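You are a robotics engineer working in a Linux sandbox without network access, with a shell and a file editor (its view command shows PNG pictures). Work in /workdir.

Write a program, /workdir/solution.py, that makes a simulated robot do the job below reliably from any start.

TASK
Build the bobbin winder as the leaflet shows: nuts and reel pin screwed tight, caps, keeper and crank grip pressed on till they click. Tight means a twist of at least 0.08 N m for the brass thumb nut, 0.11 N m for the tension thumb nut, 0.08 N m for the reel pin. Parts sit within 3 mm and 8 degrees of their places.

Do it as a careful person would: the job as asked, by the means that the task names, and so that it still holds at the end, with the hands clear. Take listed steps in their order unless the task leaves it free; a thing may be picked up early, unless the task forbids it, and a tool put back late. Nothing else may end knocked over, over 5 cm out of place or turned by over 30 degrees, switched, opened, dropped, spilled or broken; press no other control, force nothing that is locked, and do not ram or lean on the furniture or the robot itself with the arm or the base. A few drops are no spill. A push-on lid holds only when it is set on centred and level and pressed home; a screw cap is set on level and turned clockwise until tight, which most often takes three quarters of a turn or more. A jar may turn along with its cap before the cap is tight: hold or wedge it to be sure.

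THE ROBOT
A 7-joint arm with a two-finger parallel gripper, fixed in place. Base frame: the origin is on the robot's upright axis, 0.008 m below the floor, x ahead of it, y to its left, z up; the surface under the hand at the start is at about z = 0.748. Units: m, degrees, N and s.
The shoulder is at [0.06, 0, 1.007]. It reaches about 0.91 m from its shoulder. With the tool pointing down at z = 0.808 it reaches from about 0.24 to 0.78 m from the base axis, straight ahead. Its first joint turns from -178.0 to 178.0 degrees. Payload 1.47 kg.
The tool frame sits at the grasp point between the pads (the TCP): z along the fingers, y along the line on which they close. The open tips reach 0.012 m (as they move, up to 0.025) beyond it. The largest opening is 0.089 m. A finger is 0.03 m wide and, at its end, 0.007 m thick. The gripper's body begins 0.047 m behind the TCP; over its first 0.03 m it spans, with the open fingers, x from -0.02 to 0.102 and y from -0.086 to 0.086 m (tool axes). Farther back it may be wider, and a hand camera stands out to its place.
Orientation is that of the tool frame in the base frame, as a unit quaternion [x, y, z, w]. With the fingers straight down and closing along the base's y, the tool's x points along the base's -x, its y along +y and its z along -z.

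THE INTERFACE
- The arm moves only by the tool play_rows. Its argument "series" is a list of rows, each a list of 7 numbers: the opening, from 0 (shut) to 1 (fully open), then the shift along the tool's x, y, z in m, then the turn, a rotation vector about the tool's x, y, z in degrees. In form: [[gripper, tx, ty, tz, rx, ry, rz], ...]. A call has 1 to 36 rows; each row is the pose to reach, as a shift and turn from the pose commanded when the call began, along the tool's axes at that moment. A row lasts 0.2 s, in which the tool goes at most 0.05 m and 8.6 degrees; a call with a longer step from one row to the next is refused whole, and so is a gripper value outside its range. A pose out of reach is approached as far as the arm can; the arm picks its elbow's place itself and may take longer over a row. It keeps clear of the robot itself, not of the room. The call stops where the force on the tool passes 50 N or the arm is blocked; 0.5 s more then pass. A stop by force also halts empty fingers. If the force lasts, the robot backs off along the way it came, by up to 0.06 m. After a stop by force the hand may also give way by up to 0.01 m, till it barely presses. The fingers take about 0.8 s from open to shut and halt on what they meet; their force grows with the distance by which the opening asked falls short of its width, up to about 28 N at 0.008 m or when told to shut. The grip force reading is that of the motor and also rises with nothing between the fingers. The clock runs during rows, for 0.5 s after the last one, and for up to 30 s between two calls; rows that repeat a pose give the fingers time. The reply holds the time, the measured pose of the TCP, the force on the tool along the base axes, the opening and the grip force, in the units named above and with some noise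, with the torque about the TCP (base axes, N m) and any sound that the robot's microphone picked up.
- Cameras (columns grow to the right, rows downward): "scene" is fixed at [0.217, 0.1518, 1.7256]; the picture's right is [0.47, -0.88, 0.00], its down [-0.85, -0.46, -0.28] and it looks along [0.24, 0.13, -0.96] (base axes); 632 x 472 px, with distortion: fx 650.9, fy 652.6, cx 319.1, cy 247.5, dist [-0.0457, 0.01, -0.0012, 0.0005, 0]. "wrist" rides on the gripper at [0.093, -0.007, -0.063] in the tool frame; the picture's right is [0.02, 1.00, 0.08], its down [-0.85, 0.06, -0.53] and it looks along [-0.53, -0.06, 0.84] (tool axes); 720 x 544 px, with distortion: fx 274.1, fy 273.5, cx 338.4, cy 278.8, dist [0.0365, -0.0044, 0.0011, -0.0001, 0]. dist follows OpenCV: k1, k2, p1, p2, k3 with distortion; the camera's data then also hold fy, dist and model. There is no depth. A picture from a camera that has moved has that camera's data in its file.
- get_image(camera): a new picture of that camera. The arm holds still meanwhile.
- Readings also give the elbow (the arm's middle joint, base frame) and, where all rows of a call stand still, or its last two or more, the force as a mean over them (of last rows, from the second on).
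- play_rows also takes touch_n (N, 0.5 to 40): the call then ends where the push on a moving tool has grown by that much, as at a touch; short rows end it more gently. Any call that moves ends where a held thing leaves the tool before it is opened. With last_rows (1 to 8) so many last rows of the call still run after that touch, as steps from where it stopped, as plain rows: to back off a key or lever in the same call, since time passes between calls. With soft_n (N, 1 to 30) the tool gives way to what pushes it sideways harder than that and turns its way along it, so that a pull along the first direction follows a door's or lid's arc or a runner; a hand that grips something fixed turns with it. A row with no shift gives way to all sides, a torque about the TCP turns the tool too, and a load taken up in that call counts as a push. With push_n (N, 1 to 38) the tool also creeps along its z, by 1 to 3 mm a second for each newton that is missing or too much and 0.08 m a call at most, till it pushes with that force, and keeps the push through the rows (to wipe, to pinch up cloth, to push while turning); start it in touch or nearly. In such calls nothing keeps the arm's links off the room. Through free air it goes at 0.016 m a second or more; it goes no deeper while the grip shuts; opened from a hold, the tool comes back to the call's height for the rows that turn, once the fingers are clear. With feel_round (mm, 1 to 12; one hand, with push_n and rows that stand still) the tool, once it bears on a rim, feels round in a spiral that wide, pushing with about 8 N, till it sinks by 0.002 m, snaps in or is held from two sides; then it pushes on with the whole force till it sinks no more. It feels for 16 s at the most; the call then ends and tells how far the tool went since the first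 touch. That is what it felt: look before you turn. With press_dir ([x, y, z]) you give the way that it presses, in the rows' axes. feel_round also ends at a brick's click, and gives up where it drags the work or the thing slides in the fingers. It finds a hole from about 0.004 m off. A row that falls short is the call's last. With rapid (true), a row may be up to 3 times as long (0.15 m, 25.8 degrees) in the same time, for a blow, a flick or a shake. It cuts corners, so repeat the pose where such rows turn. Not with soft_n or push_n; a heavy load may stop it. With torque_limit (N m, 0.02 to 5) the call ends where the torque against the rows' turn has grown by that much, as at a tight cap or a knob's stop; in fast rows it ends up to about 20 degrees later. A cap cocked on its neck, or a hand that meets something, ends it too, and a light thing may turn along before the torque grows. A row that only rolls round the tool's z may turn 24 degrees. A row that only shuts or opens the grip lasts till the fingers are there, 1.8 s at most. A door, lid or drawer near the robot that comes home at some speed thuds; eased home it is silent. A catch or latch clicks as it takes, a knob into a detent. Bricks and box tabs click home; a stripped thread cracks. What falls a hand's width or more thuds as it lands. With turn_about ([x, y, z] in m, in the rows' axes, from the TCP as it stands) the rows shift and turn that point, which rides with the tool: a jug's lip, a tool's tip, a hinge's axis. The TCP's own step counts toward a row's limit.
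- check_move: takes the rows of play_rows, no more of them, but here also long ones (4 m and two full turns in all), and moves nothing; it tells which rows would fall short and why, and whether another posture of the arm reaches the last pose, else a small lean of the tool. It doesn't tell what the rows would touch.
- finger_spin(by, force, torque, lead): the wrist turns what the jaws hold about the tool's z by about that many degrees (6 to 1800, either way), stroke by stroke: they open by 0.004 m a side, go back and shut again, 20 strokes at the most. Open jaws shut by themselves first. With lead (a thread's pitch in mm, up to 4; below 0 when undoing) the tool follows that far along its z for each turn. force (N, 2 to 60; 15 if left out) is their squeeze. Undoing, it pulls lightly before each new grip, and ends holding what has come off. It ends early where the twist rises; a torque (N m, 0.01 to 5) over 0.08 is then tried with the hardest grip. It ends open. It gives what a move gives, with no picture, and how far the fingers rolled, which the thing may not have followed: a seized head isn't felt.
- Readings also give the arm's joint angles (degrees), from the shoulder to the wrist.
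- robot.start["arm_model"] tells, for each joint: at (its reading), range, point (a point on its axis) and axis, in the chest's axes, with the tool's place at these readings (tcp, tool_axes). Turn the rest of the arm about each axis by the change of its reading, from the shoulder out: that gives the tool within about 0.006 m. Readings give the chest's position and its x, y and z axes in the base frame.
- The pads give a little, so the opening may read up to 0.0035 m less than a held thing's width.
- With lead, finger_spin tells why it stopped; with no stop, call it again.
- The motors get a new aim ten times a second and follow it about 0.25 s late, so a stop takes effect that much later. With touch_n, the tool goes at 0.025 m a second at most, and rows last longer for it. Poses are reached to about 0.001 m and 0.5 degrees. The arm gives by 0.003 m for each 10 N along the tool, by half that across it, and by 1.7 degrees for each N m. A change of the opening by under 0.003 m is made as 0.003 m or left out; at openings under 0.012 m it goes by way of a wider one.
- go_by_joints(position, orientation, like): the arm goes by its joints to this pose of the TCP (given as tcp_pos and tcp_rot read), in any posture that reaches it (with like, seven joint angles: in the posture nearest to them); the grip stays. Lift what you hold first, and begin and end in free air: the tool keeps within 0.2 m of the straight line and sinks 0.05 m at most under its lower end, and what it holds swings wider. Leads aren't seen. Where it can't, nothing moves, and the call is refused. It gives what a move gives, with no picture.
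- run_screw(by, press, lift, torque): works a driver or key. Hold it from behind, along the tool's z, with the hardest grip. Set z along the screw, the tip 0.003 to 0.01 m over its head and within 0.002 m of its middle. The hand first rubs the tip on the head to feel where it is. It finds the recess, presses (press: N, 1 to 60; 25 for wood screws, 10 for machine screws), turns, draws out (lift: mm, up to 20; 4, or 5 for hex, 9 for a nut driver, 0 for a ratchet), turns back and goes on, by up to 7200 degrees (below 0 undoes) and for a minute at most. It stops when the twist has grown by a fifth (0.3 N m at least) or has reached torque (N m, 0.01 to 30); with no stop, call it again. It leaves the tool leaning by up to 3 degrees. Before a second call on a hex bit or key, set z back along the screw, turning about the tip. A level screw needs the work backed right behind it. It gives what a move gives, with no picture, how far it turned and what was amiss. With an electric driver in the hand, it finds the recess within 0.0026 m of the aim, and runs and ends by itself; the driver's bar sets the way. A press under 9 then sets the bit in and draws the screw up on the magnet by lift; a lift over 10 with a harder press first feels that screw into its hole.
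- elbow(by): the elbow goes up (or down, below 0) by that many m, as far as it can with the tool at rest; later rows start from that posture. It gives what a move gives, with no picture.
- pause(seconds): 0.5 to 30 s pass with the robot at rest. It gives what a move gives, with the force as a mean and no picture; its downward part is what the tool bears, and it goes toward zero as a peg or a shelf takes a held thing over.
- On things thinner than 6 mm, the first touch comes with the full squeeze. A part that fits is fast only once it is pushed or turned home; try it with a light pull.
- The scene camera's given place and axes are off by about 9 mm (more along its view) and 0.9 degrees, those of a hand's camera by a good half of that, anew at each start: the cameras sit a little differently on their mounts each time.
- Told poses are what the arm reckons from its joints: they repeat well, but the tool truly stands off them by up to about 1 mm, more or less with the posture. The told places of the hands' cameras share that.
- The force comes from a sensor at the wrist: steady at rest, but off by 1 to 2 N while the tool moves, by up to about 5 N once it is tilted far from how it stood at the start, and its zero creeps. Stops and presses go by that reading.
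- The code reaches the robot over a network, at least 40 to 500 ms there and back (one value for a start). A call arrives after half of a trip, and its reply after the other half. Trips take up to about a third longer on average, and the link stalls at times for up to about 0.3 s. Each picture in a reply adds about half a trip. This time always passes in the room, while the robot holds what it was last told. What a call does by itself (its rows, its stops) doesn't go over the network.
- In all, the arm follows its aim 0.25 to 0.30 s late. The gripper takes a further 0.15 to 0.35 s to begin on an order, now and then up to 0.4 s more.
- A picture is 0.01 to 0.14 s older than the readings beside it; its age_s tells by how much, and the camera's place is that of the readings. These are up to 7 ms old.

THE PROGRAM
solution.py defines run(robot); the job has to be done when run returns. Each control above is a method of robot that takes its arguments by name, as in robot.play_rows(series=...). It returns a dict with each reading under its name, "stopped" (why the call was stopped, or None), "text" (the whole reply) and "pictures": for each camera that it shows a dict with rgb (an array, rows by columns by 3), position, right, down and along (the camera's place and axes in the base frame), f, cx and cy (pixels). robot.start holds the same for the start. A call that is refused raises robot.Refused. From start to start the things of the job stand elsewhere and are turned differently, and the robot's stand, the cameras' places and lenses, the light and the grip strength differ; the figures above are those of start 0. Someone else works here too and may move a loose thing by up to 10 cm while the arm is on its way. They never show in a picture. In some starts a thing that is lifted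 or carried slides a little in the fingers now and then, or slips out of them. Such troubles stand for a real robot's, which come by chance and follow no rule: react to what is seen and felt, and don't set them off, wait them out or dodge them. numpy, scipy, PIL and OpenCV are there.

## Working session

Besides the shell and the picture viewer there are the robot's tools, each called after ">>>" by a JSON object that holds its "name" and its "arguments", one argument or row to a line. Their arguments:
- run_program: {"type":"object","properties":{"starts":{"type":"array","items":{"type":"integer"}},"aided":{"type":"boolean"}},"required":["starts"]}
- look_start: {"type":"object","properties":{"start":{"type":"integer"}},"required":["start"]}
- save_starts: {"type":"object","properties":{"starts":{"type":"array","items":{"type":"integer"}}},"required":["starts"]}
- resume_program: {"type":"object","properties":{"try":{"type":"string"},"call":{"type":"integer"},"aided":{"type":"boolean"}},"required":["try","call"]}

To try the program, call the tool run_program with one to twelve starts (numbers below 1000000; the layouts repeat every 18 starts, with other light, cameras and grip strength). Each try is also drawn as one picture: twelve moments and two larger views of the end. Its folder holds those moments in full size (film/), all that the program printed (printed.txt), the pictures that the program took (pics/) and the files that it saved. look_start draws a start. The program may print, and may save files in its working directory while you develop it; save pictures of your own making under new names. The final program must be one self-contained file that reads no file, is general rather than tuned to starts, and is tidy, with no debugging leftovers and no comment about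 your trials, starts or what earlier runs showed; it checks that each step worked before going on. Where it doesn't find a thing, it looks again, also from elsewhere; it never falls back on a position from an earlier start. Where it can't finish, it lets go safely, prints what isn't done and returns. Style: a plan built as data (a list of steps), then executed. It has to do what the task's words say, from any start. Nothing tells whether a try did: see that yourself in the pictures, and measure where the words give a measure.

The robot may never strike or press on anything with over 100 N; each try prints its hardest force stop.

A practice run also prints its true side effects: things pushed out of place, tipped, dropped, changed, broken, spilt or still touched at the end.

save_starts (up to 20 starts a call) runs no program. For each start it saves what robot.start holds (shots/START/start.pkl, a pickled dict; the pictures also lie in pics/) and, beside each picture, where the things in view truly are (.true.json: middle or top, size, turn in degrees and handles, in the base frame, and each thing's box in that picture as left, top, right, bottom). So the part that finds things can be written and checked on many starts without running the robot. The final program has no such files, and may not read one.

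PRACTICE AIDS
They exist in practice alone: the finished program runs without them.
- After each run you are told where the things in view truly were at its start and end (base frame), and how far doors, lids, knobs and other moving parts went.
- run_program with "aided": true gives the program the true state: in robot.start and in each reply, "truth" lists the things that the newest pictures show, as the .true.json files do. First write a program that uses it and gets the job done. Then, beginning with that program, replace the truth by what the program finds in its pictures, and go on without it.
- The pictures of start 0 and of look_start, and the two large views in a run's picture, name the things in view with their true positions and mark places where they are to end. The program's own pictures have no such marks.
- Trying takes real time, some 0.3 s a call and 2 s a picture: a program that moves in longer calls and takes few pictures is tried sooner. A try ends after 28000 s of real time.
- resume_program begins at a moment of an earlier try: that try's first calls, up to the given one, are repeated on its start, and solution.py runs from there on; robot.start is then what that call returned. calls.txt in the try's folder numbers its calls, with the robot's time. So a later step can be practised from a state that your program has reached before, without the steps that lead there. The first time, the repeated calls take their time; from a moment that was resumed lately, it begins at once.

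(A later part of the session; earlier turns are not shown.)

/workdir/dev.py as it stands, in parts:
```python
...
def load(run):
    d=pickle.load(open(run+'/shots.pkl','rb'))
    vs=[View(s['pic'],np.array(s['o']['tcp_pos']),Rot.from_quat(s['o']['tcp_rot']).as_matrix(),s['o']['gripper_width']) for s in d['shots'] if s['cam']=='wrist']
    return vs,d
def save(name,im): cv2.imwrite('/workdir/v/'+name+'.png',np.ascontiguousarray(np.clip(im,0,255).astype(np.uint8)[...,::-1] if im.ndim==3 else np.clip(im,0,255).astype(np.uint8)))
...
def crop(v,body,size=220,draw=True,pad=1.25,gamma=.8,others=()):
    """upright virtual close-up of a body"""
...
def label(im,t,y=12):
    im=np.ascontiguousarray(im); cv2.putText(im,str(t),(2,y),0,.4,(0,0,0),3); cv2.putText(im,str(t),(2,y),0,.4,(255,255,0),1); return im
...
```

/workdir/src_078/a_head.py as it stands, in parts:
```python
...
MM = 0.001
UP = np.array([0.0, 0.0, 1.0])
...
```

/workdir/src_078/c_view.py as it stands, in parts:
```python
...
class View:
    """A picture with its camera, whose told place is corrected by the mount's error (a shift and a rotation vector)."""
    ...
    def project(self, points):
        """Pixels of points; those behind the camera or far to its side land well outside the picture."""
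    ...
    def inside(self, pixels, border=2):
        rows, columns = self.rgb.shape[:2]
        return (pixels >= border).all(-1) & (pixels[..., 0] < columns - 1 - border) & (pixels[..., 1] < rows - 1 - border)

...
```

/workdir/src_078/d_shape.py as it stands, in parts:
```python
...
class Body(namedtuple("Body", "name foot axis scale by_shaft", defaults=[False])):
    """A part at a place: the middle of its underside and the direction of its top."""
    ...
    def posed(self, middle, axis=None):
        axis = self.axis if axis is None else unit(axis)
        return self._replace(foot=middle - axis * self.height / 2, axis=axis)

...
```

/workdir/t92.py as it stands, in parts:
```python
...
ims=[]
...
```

>>> {"name": "run_program", "arguments": {
  "starts": [3146,3147,3148,3149,3150,3151,3152,3153,3154,3155]
}}

```text
start 3146: the program ran to its end; ended at 1489 s after 701 calls; force stops 0; side effects: none; picture: runs/078_start3146/film.png
truly, at the start (base frame, m): winder base middle [0.442, -0.176, 0.758], turned -85.0 degrees; spacer collar middle [0.26, 0.09, 0.742], turned 9.0 degrees; spacer collar middle [0.296, -0.172, 0.736], turned -12.0 degrees; spacer collar middle [0.37, 0.096, 0.742], turned -4.0 degrees; hand wheel middle [0.513, 0.079, 0.751], turned -46.0 degrees; idler wheel middle [0.301, -0.038, 0.745], turned 176.0 degrees; spindle pulley middle [0.239, -0.184, 0.749], turned 38.0 degrees; bobbin middle [0.326, -0.214, 0.738], turned -79.0 degrees; tension disc middle [0.345, -0.358, 0.747], turned 99.0 degrees; tension disc middle [0.35, -0.429, 0.747], turned 84.0 degrees; tension spring middle [0.555, -0.408, 0.744], turned -2.0 degrees; felt washer middle [0.471, -0.417, 0.748], turned -90.0 degrees; thread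 reel middle [0.321, -0.294, 0.756], turned 120.0 degrees; brass thumb nut middle [0.362, -0.171, 0.738], turned 94.0 degrees; crank grip middle [0.352, -0.112, 0.739], turned 55.0 degrees; idler cap middle [0.264, -0.094, 0.738], turned -126.0 degrees
truly, at the end (base frame, m): winder base middle [0.439, -0.176, 0.758], turned -87.0 degrees; spacer collar middle [0.439, -0.186, 0.751], turned 144.0 degrees; hand wheel middle [0.435, -0.104, 0.768], turned -89.0 degrees; idler wheel middle [0.438, -0.156, 0.762], turned -150.0 degrees; spindle pulley middle [0.439, -0.185, 0.771], turned 73.0 degrees; bobbin middle [0.439, -0.186, 0.773], turned -15.0 degrees; tension disc middle [0.423, -0.228, 0.756], turned 109.0 degrees; tension disc middle [0.423, -0.227, 0.759], turned 108.0 degrees; tension spring middle [0.422, -0.228, 0.767], turned 26.0 degrees; felt washer middle [0.46, -0.265, 0.767], turned -76.0 degrees; thread reel middle [0.46, -0.265, 0.794], turned 133.0 degrees; brass thumb nut middle [0.435, -0.104, 0.782], turned 2.0 degrees; crank grip middle [0.435, -0.128, 0.779], turned -11.0 degrees; idler cap middle [0.438, -0.157, 0.776], turned -82.0 degrees; bobbin keeper middle [0.439, -0.185, 0.786], turned -116.0 degrees; tension thumb nut middle [0.423, -0.227, 0.779], turned -93.0 degrees
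brass thumb nut: tight at 0.29 N m
tension thumb nut: tight at 0.26 N m
reel pin: tight at 0.17 N m
reel cap: the reel cap slid off its post
The bobbin winder is built.

start 3147: the program ran to its end; ended at 1520 s after 727 calls; force stops 0; side effects: none; picture: runs/078_start3147/film.png
truly, at the start (base frame, m): winder base middle [0.448, -0.083, 0.758], turned -19.0 degrees; spacer collar middle [0.381, 0.093, 0.743], turned -173.0 degrees; spacer collar middle [0.375, 0.121, 0.743], turned -172.0 degrees; spacer collar middle [0.505, 0.207, 0.737], turned 127.0 degrees; hand wheel middle [0.516, 0.134, 0.751], turned 129.0 degrees; idler wheel middle [0.658, 0.179, 0.74], turned 30.0 degrees; spindle pulley middle [0.557, 0.029, 0.749], turned 93.0 degrees; bobbin middle [0.37, -0.191, 0.739], turned 175.0 degrees; tension disc middle [0.389, -0.274, 0.747], turned -95.0 degrees; tension disc middle [0.39, -0.341, 0.747], turned 98.0 degrees; tension spring middle [0.3, -0.066, 0.739], turned -139.0 degrees; felt washer middle [0.504, -0.339, 0.748], turned 99.0 degrees; thread reel middle [0.459, -0.347, 0.762], turned 15.0 degrees; brass thumb nut middle [0.56, -0.021, 0.738], turned 176.0 degrees; crank grip middle [0.291, 0.184, 0.74], turned -95.0 degrees; idler cap middle [0.543, -0.187, 0.739], turned 131.0 degrees
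truly, at the end (base frame, m): winder base middle [0.447, -0.082, 0.758], turned -20.0 degrees; spacer collar middle [0.456, -0.085, 0.75], turned 15.0 degrees; hand wheel middle [0.383, -0.059, 0.767], turned -20.0 degrees; idler wheel middle [0.43, -0.076, 0.761], turned -100.0 degrees; spindle pulley middle [0.456, -0.085, 0.77], turned 145.0 degrees; bobbin middle [0.456, -0.085, 0.772], turned -56.0 degrees; tension disc middle [0.486, -0.115, 0.756], turned -65.0 degrees; tension disc middle [0.485, -0.114, 0.759], turned 128.0 degrees; tension spring middle [0.486, -0.114, 0.766], turned -133.0 degrees; felt washer middle [0.532, -0.096, 0.766], turned -171.0 degrees; thread reel middle [0.532, -0.096, 0.791], turned 54.0 degrees; brass thumb nut middle [0.383, -0.059, 0.78], turned 138.0 degrees; crank grip middle [0.404, -0.067, 0.777], turned -161.0 degrees; idler cap middle [0.43, -0.076, 0.774], turned -148.0 degrees; bobbin keeper middle [0.456, -0.085, 0.784], turned 102.0 degrees; tension thumb nut middle [0.486, -0.115, 0.777], turned 45.0 degrees
brass thumb nut: tight at 0.17 N m
tension thumb nut: tight at 0.21 N m
reel pin: tight at 0.18 N m
The bobbin winder is built.

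start 3148: the program ran to its end; ended at 1933 s after 788 calls; force stops 0; side effects: none; picture: runs/078_start3148/film.png
truly, at the start (base frame, m): winder base middle [0.476, 0.16, 0.766], turned -52.0 degrees; spacer collar middle [0.272, 0.276, 0.751], turned 58.0 degrees; spacer collar middle [0.253, 0.221, 0.745], turned 81.0 degrees; spacer collar middle [0.268, 0.329, 0.751], turned 60.0 degrees; hand wheel middle [0.432, 0.407, 0.76], turned 94.0 degrees; idler wheel middle [0.5, 0.517, 0.748], turned 147.0 degrees; spindle pulley middle [0.366, 0.106, 0.757], turned 0.0 degrees; bobbin middle [0.337, 0.14, 0.747], turned 103.0 degrees; tension disc middle [0.565, 0.027, 0.755], turned 134.0 degrees; tension disc middle [0.609, -0.019, 0.755], turned -36.0 degrees; tension spring middle [0.585, -0.119, 0.747], turned -81.0 degrees; felt washer middle [0.689, 0.055, 0.756], turned 124.0 degrees; thread reel middle [0.616, 0.193, 0.764], turned 157.0 degrees; brass thumb nut middle [0.402, 0.34, 0.753], turned 93.0 degrees; crank grip middle [0.618, 0.264, 0.748], turned -25.0 degrees; idler cap middle [0.605, 0.071, 0.753], turned 7.0 degrees
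truly, at the end (base frame, m): winder base middle [0.473, 0.158, 0.766], turned -54.0 degrees; spacer collar middle [0.478, 0.152, 0.759], turned 22.0 degrees; hand wheel middle [0.435, 0.211, 0.775], turned -54.0 degrees; idler wheel middle [0.463, 0.173, 0.769], turned 63.0 degrees; spindle pulley middle [0.478, 0.152, 0.777], turned -5.0 degrees; bobbin middle [0.479, 0.152, 0.779], turned 130.0 degrees; tension disc middle [0.486, 0.111, 0.764], turned 141.0 degrees; tension disc middle [0.486, 0.111, 0.767], turned -19.0 degrees; tension spring middle [0.486, 0.113, 0.774], turned -56.0 degrees; thread reel middle [0.534, 0.101, 0.798], turned 143.0 degrees; brass thumb nut middle [0.434, 0.212, 0.787], turned -102.0 degrees; crank grip middle [0.447, 0.194, 0.784], turned 85.0 degrees; idler cap middle [0.463, 0.173, 0.782], turned 4.0 degrees; bobbin keeper middle [0.478, 0.152, 0.791], turned 143.0 degrees; tension thumb nut middle [0.486, 0.111, 0.785], turned -78.0 degrees; reel cap middle [0.534, 0.101, 0.826], turned 48.0 degrees
idler wheel: the idler wheel is no longer where it was
brass thumb nut: tight at 0.18 N m
tension thumb nut: tight at 0.25 N m
reel pin: tight at 0.17 N m
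reel cap: the reel cap slid off its post
The bobbin winder is built.

start 3149: the program ran to its end; ended at 1728 s after 804 calls; force stops 0; side effects: none; picture: runs/078_start3149/film.png
truly, at the start (base frame, m): winder base middle [0.402, -0.234, 0.768], turned -93.0 degrees; spacer collar middle [0.351, -0.423, 0.753], turned 66.0 degrees; spacer collar middle [0.405, 0.051, 0.747], turned -42.0 degrees; spacer collar middle [0.47, -0.215, 0.747], turned -92.0 degrees; hand wheel middle [0.502, -0.003, 0.762], turned 43.0 degrees; idler wheel middle [0.39, -0.074, 0.756], turned -173.0 degrees; spindle pulley middle [0.313, -0.157, 0.759], turned -109.0 degrees; bobbin middle [0.171, -0.499, 0.749], turned 69.0 degrees; tension disc middle [0.286, -0.394, 0.757], turned 81.0 degrees; tension disc middle [0.278, -0.462, 0.757], turned 67.0 degrees; tension spring middle [0.158, -0.537, 0.749], turned 166.0 degrees; felt washer middle [0.395, -0.477, 0.758], turned -86.0 degrees; thread reel middle [0.283, -0.303, 0.766], turned 133.0 degrees; brass thumb nut middle [0.307, -0.251, 0.748], turned -82.0 degrees; crank grip middle [0.329, 0.028, 0.756], turned -12.0 degrees; idler cap middle [0.267, -0.013, 0.755], turned -85.0 degrees
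truly, at the end (base frame, m): winder base middle [0.4, -0.234, 0.768], turned -94.0 degrees; spacer collar middle [0.399, -0.243, 0.761], turned 136.0 degrees; hand wheel middle [0.405, -0.163, 0.778], turned -93.0 degrees; idler wheel middle [0.401, -0.214, 0.772], turned -176.0 degrees; spindle pulley middle [0.399, -0.243, 0.781], turned -63.0 degrees; bobbin middle [0.4, -0.243, 0.783], turned 116.0 degrees; tension disc middle [0.379, -0.281, 0.766], turned 100.0 degrees; tension disc middle [0.379, -0.281, 0.769], turned 95.0 degrees; thread reel middle [0.41, -0.322, 0.803], turned 140.0 degrees; brass thumb nut middle [0.404, -0.163, 0.791], turned -14.0 degrees; crank grip middle [0.403, -0.186, 0.788], turned -130.0 degrees; idler cap middle [0.401, -0.214, 0.786], turned -29.0 degrees; bobbin keeper middle [0.399, -0.243, 0.796], turned -139.0 degrees; tension thumb nut middle [0.378, -0.281, 0.789], turned 131.0 degrees; reel cap middle [0.41, -0.322, 0.833], turned 151.0 degrees; winder leaflet middle [0.599, -0.265, 0.883], turned -96.0 degrees
brass thumb nut: tight at 0.23 N m
crank grip: the crank grip is no longer where it was
tension thumb nut: tight at 0.24 N m
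reel pin: tight at 0.17 N m
The bobbin winder is built.

start 3150: the program ran to its end; ended at 1464 s after 706 calls; force stops 0; side effects: none; picture: runs/078_start3150/film.png
truly, at the start (base frame, m): winder base middle [0.467, 0.29, 0.774], turned -34.0 degrees; spacer collar middle [0.394, 0.24, 0.752], turned -127.0 degrees; spacer collar middle [0.491, 0.424, 0.752], turned 7.0 degrees; spacer collar middle [0.485, 0.377, 0.752], turned 163.0 degrees; hand wheel middle [0.348, 0.512, 0.767], turned -33.0 degrees; idler wheel middle [0.379, 0.446, 0.761], turned -25.0 degrees; spindle pulley middle [0.325, 0.232, 0.764], turned 177.0 degrees; bobbin middle [0.322, 0.308, 0.754], turned -35.0 degrees; tension disc middle [0.524, 0.107, 0.763], turned 135.0 degrees; tension disc middle [0.572, 0.056, 0.763], turned -34.0 degrees; tension spring middle [0.46, 0.144, 0.754], turned 15.0 degrees; felt washer middle [0.661, 0.137, 0.763], turned -36.0 degrees; thread reel middle [0.564, 0.326, 0.772], turned -66.0 degrees; brass thumb nut middle [0.444, 0.605, 0.753], turned -54.0 degrees; crank grip middle [0.614, 0.28, 0.755], turned 136.0 degrees; idler cap middle [0.261, 0.319, 0.76], turned 96.0 degrees
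truly, at the end (base frame, m): winder base middle [0.467, 0.29, 0.774], turned -34.0 degrees; spacer collar middle [0.474, 0.285, 0.766], turned 31.0 degrees; hand wheel middle [0.407, 0.331, 0.784], turned -35.0 degrees; idler wheel middle [0.45, 0.301, 0.778], turned -20.0 degrees; spindle pulley middle [0.474, 0.285, 0.787], turned 174.0 degrees; bobbin middle [0.475, 0.285, 0.789], turned -58.0 degrees; tension disc middle [0.497, 0.246, 0.772], turned 151.0 degrees; tension disc middle [0.497, 0.247, 0.775], turned -10.0 degrees; tension spring middle [0.497, 0.246, 0.783], turned 23.0 degrees; felt washer middle [0.549, 0.253, 0.783], turned 1.0 degrees; thread reel middle [0.549, 0.253, 0.809], turned -50.0 degrees; brass thumb nut middle [0.407, 0.331, 0.797], turned 16.0 degrees; crank grip middle [0.426, 0.317, 0.794], turned 152.0 degrees; idler cap middle [0.45, 0.301, 0.792], turned 153.0 degrees; bobbin keeper middle [0.474, 0.285, 0.802], turned 88.0 degrees; tension thumb nut middle [0.497, 0.246, 0.795], turned -154.0 degrees
spacer collar: the spacer collar is no longer where it was
brass thumb nut: tight at 0.18 N m
crank grip: the crank grip is no longer where it was
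tension thumb nut: tight at 0.21 N m
reel pin: tight at 0.17 N m
The bobbin winder is built.

start 3151: the program ran to its end; ended at 1613 s after 711 calls; force stops 0; side effects: none; picture: runs/078_start3151/film.png
truly, at the start (base frame, m): winder base middle [0.498, 0.259, 0.765], turned -140.0 degrees; spacer collar middle [0.252, 0.285, 0.743], turned -22.0 degrees; spacer collar middle [0.362, 0.294, 0.743], turned 131.0 degrees; spacer collar middle [0.484, 0.121, 0.743], turned 52.0 degrees; hand wheel middle [0.434, 0.396, 0.758], turned -81.0 degrees; idler wheel middle [0.275, 0.414, 0.752], turned 160.0 degrees; spindle pulley middle [0.351, 0.247, 0.755], turned -135.0 degrees; bobbin middle [0.595, 0.231, 0.745], turned -96.0 degrees; tension disc middle [0.582, 0.117, 0.754], turned 140.0 degrees; tension disc middle [0.632, 0.068, 0.754], turned 147.0 degrees; tension spring middle [0.626, 0.34, 0.745], turned -24.0 degrees; felt washer middle [0.715, 0.153, 0.754], turned -27.0 degrees; thread reel middle [0.653, 0.294, 0.763], turned 38.0 degrees; brass thumb nut middle [0.541, 0.427, 0.745], turned -110.0 degrees; crank grip middle [0.416, 0.441, 0.752], turned 48.0 degrees; idler cap middle [0.493, 0.596, 0.745], turned 120.0 degrees
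truly, at the end (base frame, m): winder base middle [0.498, 0.258, 0.765], turned -140.0 degrees; spacer collar middle [0.491, 0.253, 0.757], turned -41.0 degrees; hand wheel middle [0.553, 0.304, 0.775], turned -139.0 degrees; idler wheel middle [0.513, 0.271, 0.769], turned -119.0 degrees; spindle pulley middle [0.491, 0.253, 0.778], turned -147.0 degrees; bobbin middle [0.491, 0.253, 0.779], turned -155.0 degrees; tension disc middle [0.448, 0.241, 0.763], turned 160.0 degrees; tension disc middle [0.448, 0.241, 0.766], turned 180.0 degrees; tension spring middle [0.448, 0.24, 0.774], turned 60.0 degrees; felt washer middle [0.44, 0.189, 0.774], turned 103.0 degrees; thread reel middle [0.441, 0.189, 0.8], turned 97.0 degrees; brass thumb nut middle [0.553, 0.304, 0.788], turned 35.0 degrees; crank grip middle [0.535, 0.289, 0.785], turned 83.0 degrees; idler cap middle [0.513, 0.271, 0.782], turned 2.0 degrees; bobbin keeper middle [0.491, 0.253, 0.792], turned 38.0 degrees; tension thumb nut middle [0.448, 0.241, 0.785], turned 43.0 degrees
brass thumb nut: tight at 0.27 N m
crank grip: the arm stopped short (stopped in row 8: the held thing left the tool; the commanded pose is now the measured one)
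bobbin: the bobbin is no longer where it was
tension thumb nut: tight at 0.21 N m
reel pin: tight at 0.16 N m
The bobbin winder is built.

start 3152: the program ran to its end; ended at 1568 s after 716 calls; force stops 0; side effects: none; picture: runs/078_start3152/film.png
truly, at the start (base frame, m): winder base middle [0.397, -0.285, 0.761], turned -95.0 degrees; spacer collar middle [0.313, -0.179, 0.74], turned 142.0 degrees; spacer collar middle [0.336, -0.145, 0.74], turned 101.0 degrees; spacer collar middle [0.26, -0.004, 0.743], turned -35.0 degrees; hand wheel middle [0.506, -0.029, 0.755], turned 101.0 degrees; idler wheel middle [0.49, -0.22, 0.743], turned -19.0 degrees; spindle pulley middle [0.317, -0.24, 0.751], turned 95.0 degrees; bobbin middle [0.269, -0.299, 0.742], turned 24.0 degrees; tension disc middle [0.288, -0.461, 0.75], turned -112.0 degrees; tension disc middle [0.286, -0.529, 0.75], turned -88.0 degrees; tension spring middle [0.304, -0.367, 0.742], turned 66.0 degrees; felt washer middle [0.4, -0.531, 0.75], turned 69.0 degrees; thread reel middle [0.229, -0.347, 0.759], turned 69.0 degrees; brass thumb nut middle [0.477, -0.38, 0.741], turned -114.0 degrees; crank grip middle [0.237, -0.244, 0.743], turned -87.0 degrees; idler cap middle [0.221, -0.025, 0.742], turned -54.0 degrees
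truly, at the end (base frame, m): winder base middle [0.395, -0.285, 0.761], turned -94.0 degrees; spacer collar middle [0.395, -0.294, 0.753], turned -131.0 degrees; hand wheel middle [0.401, -0.217, 0.77], turned -94.0 degrees; idler wheel middle [0.397, -0.267, 0.764], turned -14.0 degrees; spindle pulley middle [0.395, -0.294, 0.773], turned 94.0 degrees; bobbin middle [0.395, -0.294, 0.775], turned 91.0 degrees; tension disc middle [0.374, -0.331, 0.759], turned -97.0 degrees; tension disc middle [0.374, -0.331, 0.762], turned -74.0 degrees; tension spring middle [0.374, -0.331, 0.769], turned 69.0 degrees; felt washer middle [0.404, -0.37, 0.769], turned 94.0 degrees; thread reel middle [0.404, -0.371, 0.794], turned 83.0 degrees; brass thumb nut middle [0.401, -0.217, 0.783], turned 122.0 degrees; crank grip middle [0.399, -0.24, 0.78], turned 131.0 degrees; idler cap middle [0.397, -0.267, 0.777], turned -117.0 degrees; bobbin keeper middle [0.395, -0.294, 0.787], turned -160.0 degrees; tension thumb nut middle [0.374, -0.331, 0.78], turned -77.0 degrees
brass thumb nut: tight at 0.24 N m
tension thumb nut: tight at 0.22 N m
reel pin: tight at 0.17 N m
The bobbin winder is built.

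start 3153: the program ran to its end; ended at 1616 s after 775 calls; force stops 0; side effects: none; picture: runs/078_start3153/film.png
truly, at the start (base frame, m): winder base middle [0.552, 0.218, 0.762], turned -42.0 degrees; spacer collar middle [0.45, 0.123, 0.74], turned 72.0 degrees; spacer collar middle [0.626, 0.314, 0.74], turned -136.0 degrees; spacer collar middle [0.328, 0.282, 0.746], turned 148.0 degrees; hand wheel middle [0.406, 0.433, 0.755], turned -83.0 degrees; idler wheel middle [0.286, 0.255, 0.749], turned -73.0 degrees; spindle pulley middle [0.391, 0.19, 0.753], turned -11.0 degrees; bobbin middle [0.452, 0.19, 0.742], turned 3.0 degrees; tension disc middle [0.62, 0.05, 0.751], turned -37.0 degrees; tension disc middle [0.67, 0.002, 0.751], turned 125.0 degrees; tension spring middle [0.713, -0.046, 0.743], turned -49.0 degrees; felt washer middle [0.752, 0.087, 0.752], turned -56.0 degrees; thread reel middle [0.684, 0.241, 0.76], turned 146.0 degrees; brass thumb nut middle [0.573, 0.329, 0.742], turned 72.0 degrees; crank grip middle [0.498, 0.101, 0.744], turned 11.0 degrees; idler cap middle [0.444, 0.345, 0.748], turned 3.0 degrees
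truly, at the end (base frame, m): winder base middle [0.551, 0.217, 0.762], turned -42.0 degrees; spacer collar middle [0.558, 0.211, 0.755], turned 79.0 degrees; hand wheel middle [0.498, 0.265, 0.772], turned -44.0 degrees; idler wheel middle [0.537, 0.23, 0.766], turned -116.0 degrees; spindle pulley middle [0.558, 0.211, 0.775], turned -76.0 degrees; bobbin middle [0.558, 0.211, 0.777], turned -10.0 degrees; tension disc middle [0.575, 0.17, 0.76], turned -41.0 degrees; tension disc middle [0.575, 0.17, 0.763], turned 131.0 degrees; thread reel middle [0.627, 0.17, 0.797], turned 133.0 degrees; brass thumb nut middle [0.498, 0.265, 0.786], turned -164.0 degrees; crank grip middle [0.515, 0.248, 0.782], turned -154.0 degrees; idler cap middle [0.537, 0.23, 0.78], turned 19.0 degrees; bobbin keeper middle [0.558, 0.211, 0.79], turned -95.0 degrees; tension thumb nut middle [0.575, 0.17, 0.783], turned -173.0 degrees; reel cap middle [0.627, 0.17, 0.828], turned 153.0 degrees; winder parts board middle [0.689, 0.071, 0.745], turned -44.0 degrees
brass thumb nut: tight at 0.26 N m
bobbin keeper: the bobbin keeper slid off its post
tension thumb nut: tight at 0.22 N m
reel pin: tight at 0.19 N m
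The bobbin winder is built.

start 3154: the program ran to its end; ended at 1631 s after 766 calls; force stops 0; side effects: none; picture: runs/078_start3154/film.png
truly, at the start (base frame, m): winder base middle [0.448, 0.26, 0.765], turned 53.0 degrees; spacer collar middle [0.258, 0.378, 0.75], turned -43.0 degrees; spacer collar middle [0.44, 0.613, 0.744], turned 143.0 degrees; spacer collar middle [0.219, 0.359, 0.744], turned 90.0 degrees; hand wheel middle [0.47, 0.669, 0.753], turned 141.0 degrees; idler wheel middle [0.526, 0.403, 0.747], turned -170.0 degrees; spindle pulley middle [0.192, 0.435, 0.756], turned 54.0 degrees; bobbin middle [0.375, 0.435, 0.752], turned 138.0 degrees; tension disc middle [0.565, 0.125, 0.754], turned 126.0 degrees; tension disc middle [0.608, 0.075, 0.754], turned 143.0 degrees; tension spring middle [0.329, 0.325, 0.746], turned -46.0 degrees; felt washer middle [0.693, 0.147, 0.755], turned -56.0 degrees; thread reel middle [0.588, 0.361, 0.763], turned 156.0 degrees; brass thumb nut middle [0.487, 0.448, 0.746], turned 105.0 degrees; crank grip middle [0.239, 0.323, 0.747], turned -132.0 degrees; idler cap middle [0.648, 0.3, 0.746], turned -147.0 degrees
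truly, at the end (base frame, m): winder base middle [0.449, 0.259, 0.765], turned 53.0 degrees; spacer collar middle [0.454, 0.266, 0.757], turned 43.0 degrees; hand wheel middle [0.408, 0.206, 0.774], turned 51.0 degrees; idler wheel middle [0.438, 0.244, 0.768], turned 133.0 degrees; spindle pulley middle [0.454, 0.266, 0.777], turned -26.0 degrees; bobbin middle [0.454, 0.266, 0.778], turned -164.0 degrees; tension disc middle [0.49, 0.285, 0.763], turned 157.0 degrees; tension disc middle [0.49, 0.285, 0.766], turned 175.0 degrees; tension spring middle [0.491, 0.286, 0.773], turned -45.0 degrees; felt washer middle [0.487, 0.334, 0.773], turned -43.0 degrees; thread reel middle [0.488, 0.334, 0.798], turned 87.0 degrees; brass thumb nut middle [0.408, 0.206, 0.787], turned 98.0 degrees; crank grip middle [0.422, 0.223, 0.784], turned -115.0 degrees; idler cap middle [0.438, 0.244, 0.781], turned 147.0 degrees; bobbin keeper middle [0.454, 0.266, 0.791], turned -119.0 degrees; tension thumb nut middle [0.491, 0.285, 0.784], turned 116.0 degrees
brass thumb nut: tight at 0.16 N m
tension thumb nut: tight at 0.22 N m
reel pin: tight at 0.16 N m
The bobbin winder is built.

start 3155: the program ran to its end; ended at 1824 s after 766 calls; force stops 0; side effects: none; picture: runs/078_start3155/film.png
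truly, at the start (base frame, m): winder base middle [0.473, 0.189, 0.76], turned -51.0 degrees; spacer collar middle [0.314, 0.302, 0.746], turned 46.0 degrees; spacer collar middle [0.379, 0.158, 0.74], turned -134.0 degrees; spacer collar middle [0.261, 0.272, 0.746], turned -64.0 degrees; hand wheel middle [0.318, 0.402, 0.754], turned -71.0 degrees; idler wheel middle [0.494, 0.287, 0.743], turned -139.0 degrees; spindle pulley middle [0.336, 0.27, 0.757], turned 127.0 degrees; bobbin middle [0.58, -0.097, 0.747], turned -149.0 degrees; tension disc middle [0.571, 0.007, 0.75], turned -59.0 degrees; tension disc middle [0.611, -0.043, 0.75], turned -38.0 degrees; tension spring middle [0.744, 0.051, 0.748], turned 72.0 degrees; felt washer middle [0.695, 0.028, 0.75], turned 142.0 degrees; thread reel middle [0.584, 0.187, 0.758], turned 117.0 degrees; brass thumb nut middle [0.411, 0.408, 0.747], turned 108.0 degrees; crank grip middle [0.398, 0.463, 0.749], turned 111.0 degrees; idler cap middle [0.372, 0.103, 0.742], turned 103.0 degrees
truly, at the end (base frame, m): winder base middle [0.472, 0.188, 0.76], turned -52.0 degrees; spacer collar middle [0.477, 0.182, 0.753], turned -92.0 degrees; hand wheel middle [0.432, 0.24, 0.769], turned -52.0 degrees; idler wheel middle [0.461, 0.202, 0.763], turned 169.0 degrees; spindle pulley middle [0.477, 0.182, 0.772], turned 94.0 degrees; bobbin middle [0.477, 0.182, 0.773], turned -97.0 degrees; tension disc middle [0.486, 0.142, 0.758], turned -8.0 degrees; tension disc middle [0.486, 0.142, 0.761], turned -8.0 degrees; tension spring middle [0.486, 0.141, 0.768], turned 91.0 degrees; thread reel middle [0.534, 0.134, 0.792], turned 137.0 degrees; brass thumb nut middle [0.432, 0.24, 0.781], turned 159.0 degrees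; crank grip middle [0.445, 0.223, 0.778], turned 126.0 degrees; idler cap middle [0.461, 0.202, 0.776], turned 112.0 degrees; bobbin keeper middle [0.477, 0.182, 0.785], turned 147.0 degrees; tension thumb nut middle [0.487, 0.142, 0.779], turned 69.0 degrees; reel cap middle [0.534, 0.134, 0.82], turned 76.0 degrees
brass thumb nut: tight at 0.21 N m
tension thumb nut: tight at 0.27 N m
reel pin: tight at 0.16 N m
The bobbin winder is built.
```

```bash
cd /workdir && cat t67.py && python3 t67.py 078 3146:460,-265,794 3147:532,-96,791 3148:534,101,798 3149:410,-322,803 3150:549,253,809 3151:441,189,800 3152:404,-371,794 3153:627,170,797 3154:488,334,798 3155:534,134,792; cmp solution.py sol_078.py; grep -n -i 'open(\|pickle\|truth\|import \|trial\|start[0-9]\|debug' solution.py; sed -n 1,14p solution.py
```

```text
"""t67.py RUN 'start:x,y,z' ... -> per start: felt before reel, two side views of the reel, last picture"""
from dev import *
cols=[]
for a in sys.argv[2:]:
    s,c=a.split(':'); c=np.array(eval(c))*MM; B=Body('thread reel',c,UP,1).posed(c); ims=[]
    for f in sorted(glob.glob(f'runs/{sys.argv[1]}_start{s}/pics/*_wrist.json'),key=lambda f:int(os.path.basename(f).split('_')[0]))[-14:]:
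        p=json.load(open(f)); p['rgb']=cv2.imread(f[:-4]+'png')[...,::-1].copy()
        v=View(p,np.array([9,9,9.]),np.eye(3),.05)
        if v.inside(v.project(c[None]),60)[0] and np.linalg.norm(v.eye-c)<.2 and np.linalg.norm(np.cross(unit(c-v.eye),p['along']))<.45: ims.append(label(crop(v,B,150,False,1.5),s))
    cols.append(np.vstack(([ims[0]*0]*6+ims)[-6:]))
save('a',np.hstack(cols))
6:import copy
7:import heapq
8:import itertools
9:from collections import namedtuple
10:from functools import cached_property, partial
12:import cv2
13:import numpy as np
14:from scipy import ndimage
15:from scipy.optimize import least_squares, linear_sum_assignment
16:from scipy.spatial import KDTree
17:from scipy.spatial.transform import Rotation as Rot
1390:    def is_open(self, corners):
1398:            if self.is_open(corners):
1419:                if self.is_open([way[-1], other[-1]]):
1428:                k = next((k for k, station in enumerate(before) if self.is_open([station, corners[-1]])), -1)
"""Builds the bobbin winder shown on the leaflet.

The wrist camera is calibrated on the winder's base, and the loose parts are found by fitting their shapes to its pictures.
Then the STEPS are carried out in turn. Each is checked by touch, sound or sight, and is tried again after a mishap.
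"""
import copy
import heapq
import itertools
from collections import namedtuple
from functools import cached_property, partial

import cv2
import numpy as np
from scipy import ndimage
```

View /workdir/v/a.png

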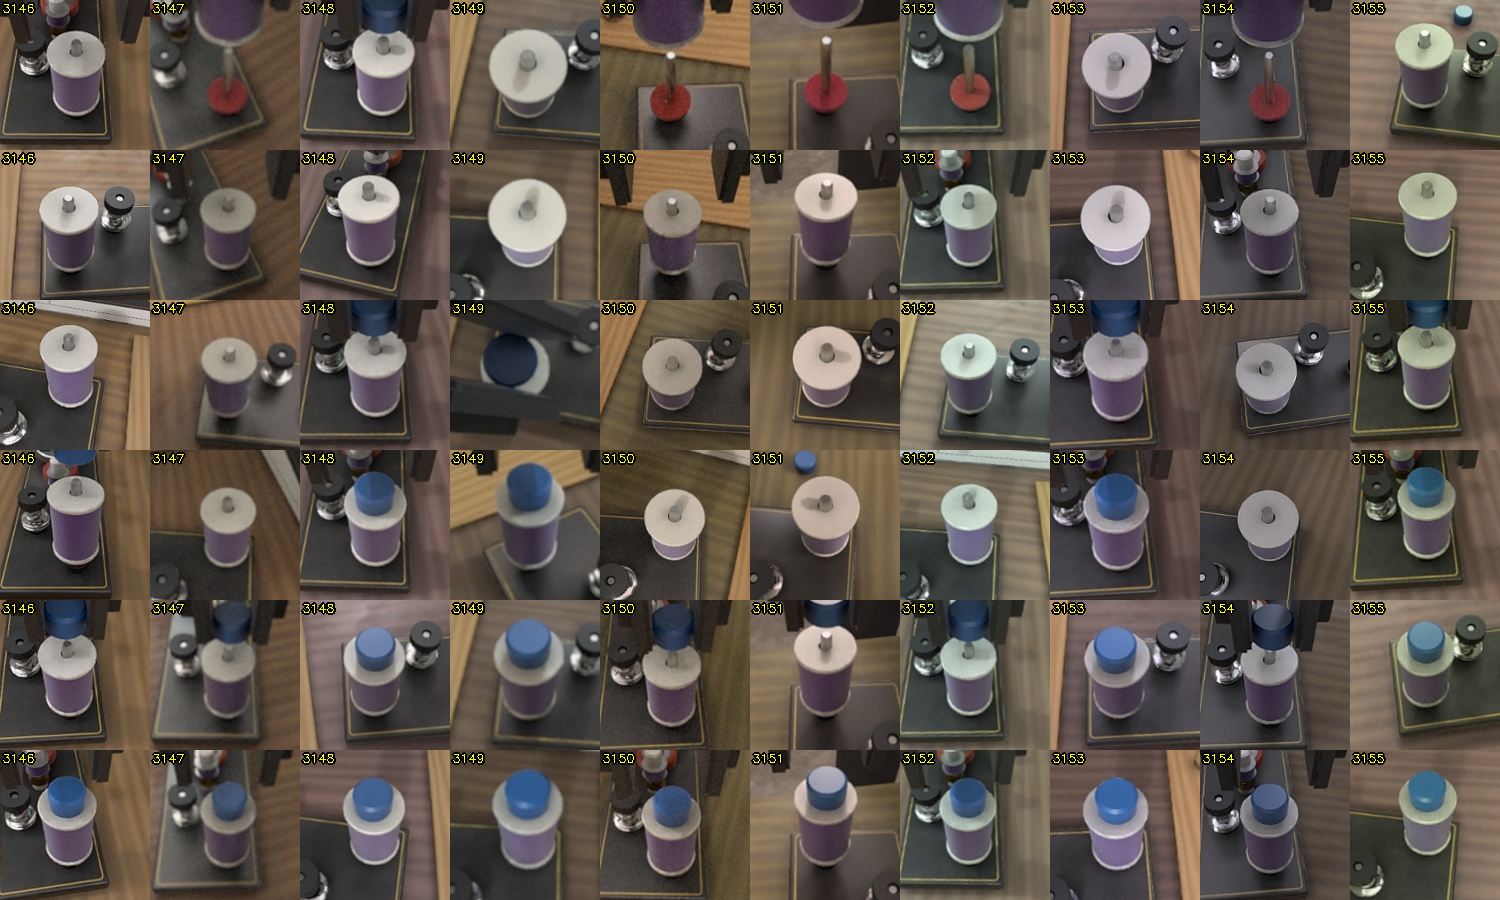

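```bash
cd /workdir && cat > t98.py <<'E'
from dev import *
rows=[]
for s,c in (('3149',(379,-281,777)),('3153',(575,170,771))):
    c=np.array(c)*MM; B=Body('tension spring',c,UP,1).posed(c); ims=[]
    for f in sorted(glob.glob(f'runs/078_start{s}/pics/*_wrist.json'),key=lambda f:int(os.path.basename(f).split('_')[0]))[-14:]:
        p=json.load(open(f)); p['rgb']=cv2.imread(f[:-4]+'png')[...,::-1].copy(); v=View(p,np.array([9,9,9.]),np.eye(3),.05)
        if v.inside(v.project(c[None]),40)[0] and np.linalg.norm(v.eye-c)<.22: ims.append(label(crop(v,B,220,False,2.6),s))
    rows.append(np.hstack(([ims[0]*0]*7+ims)[-7:]))
save('a',np.vstack(rows))
E
python3 t98.py
```

```text
(no output)
```

View /workdir/v/a.png

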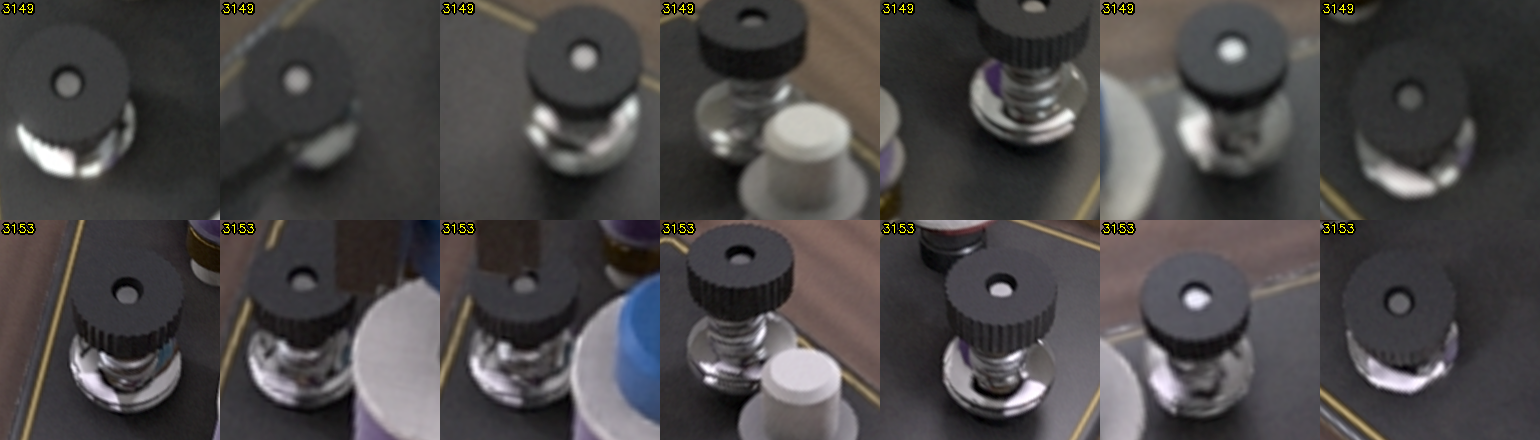

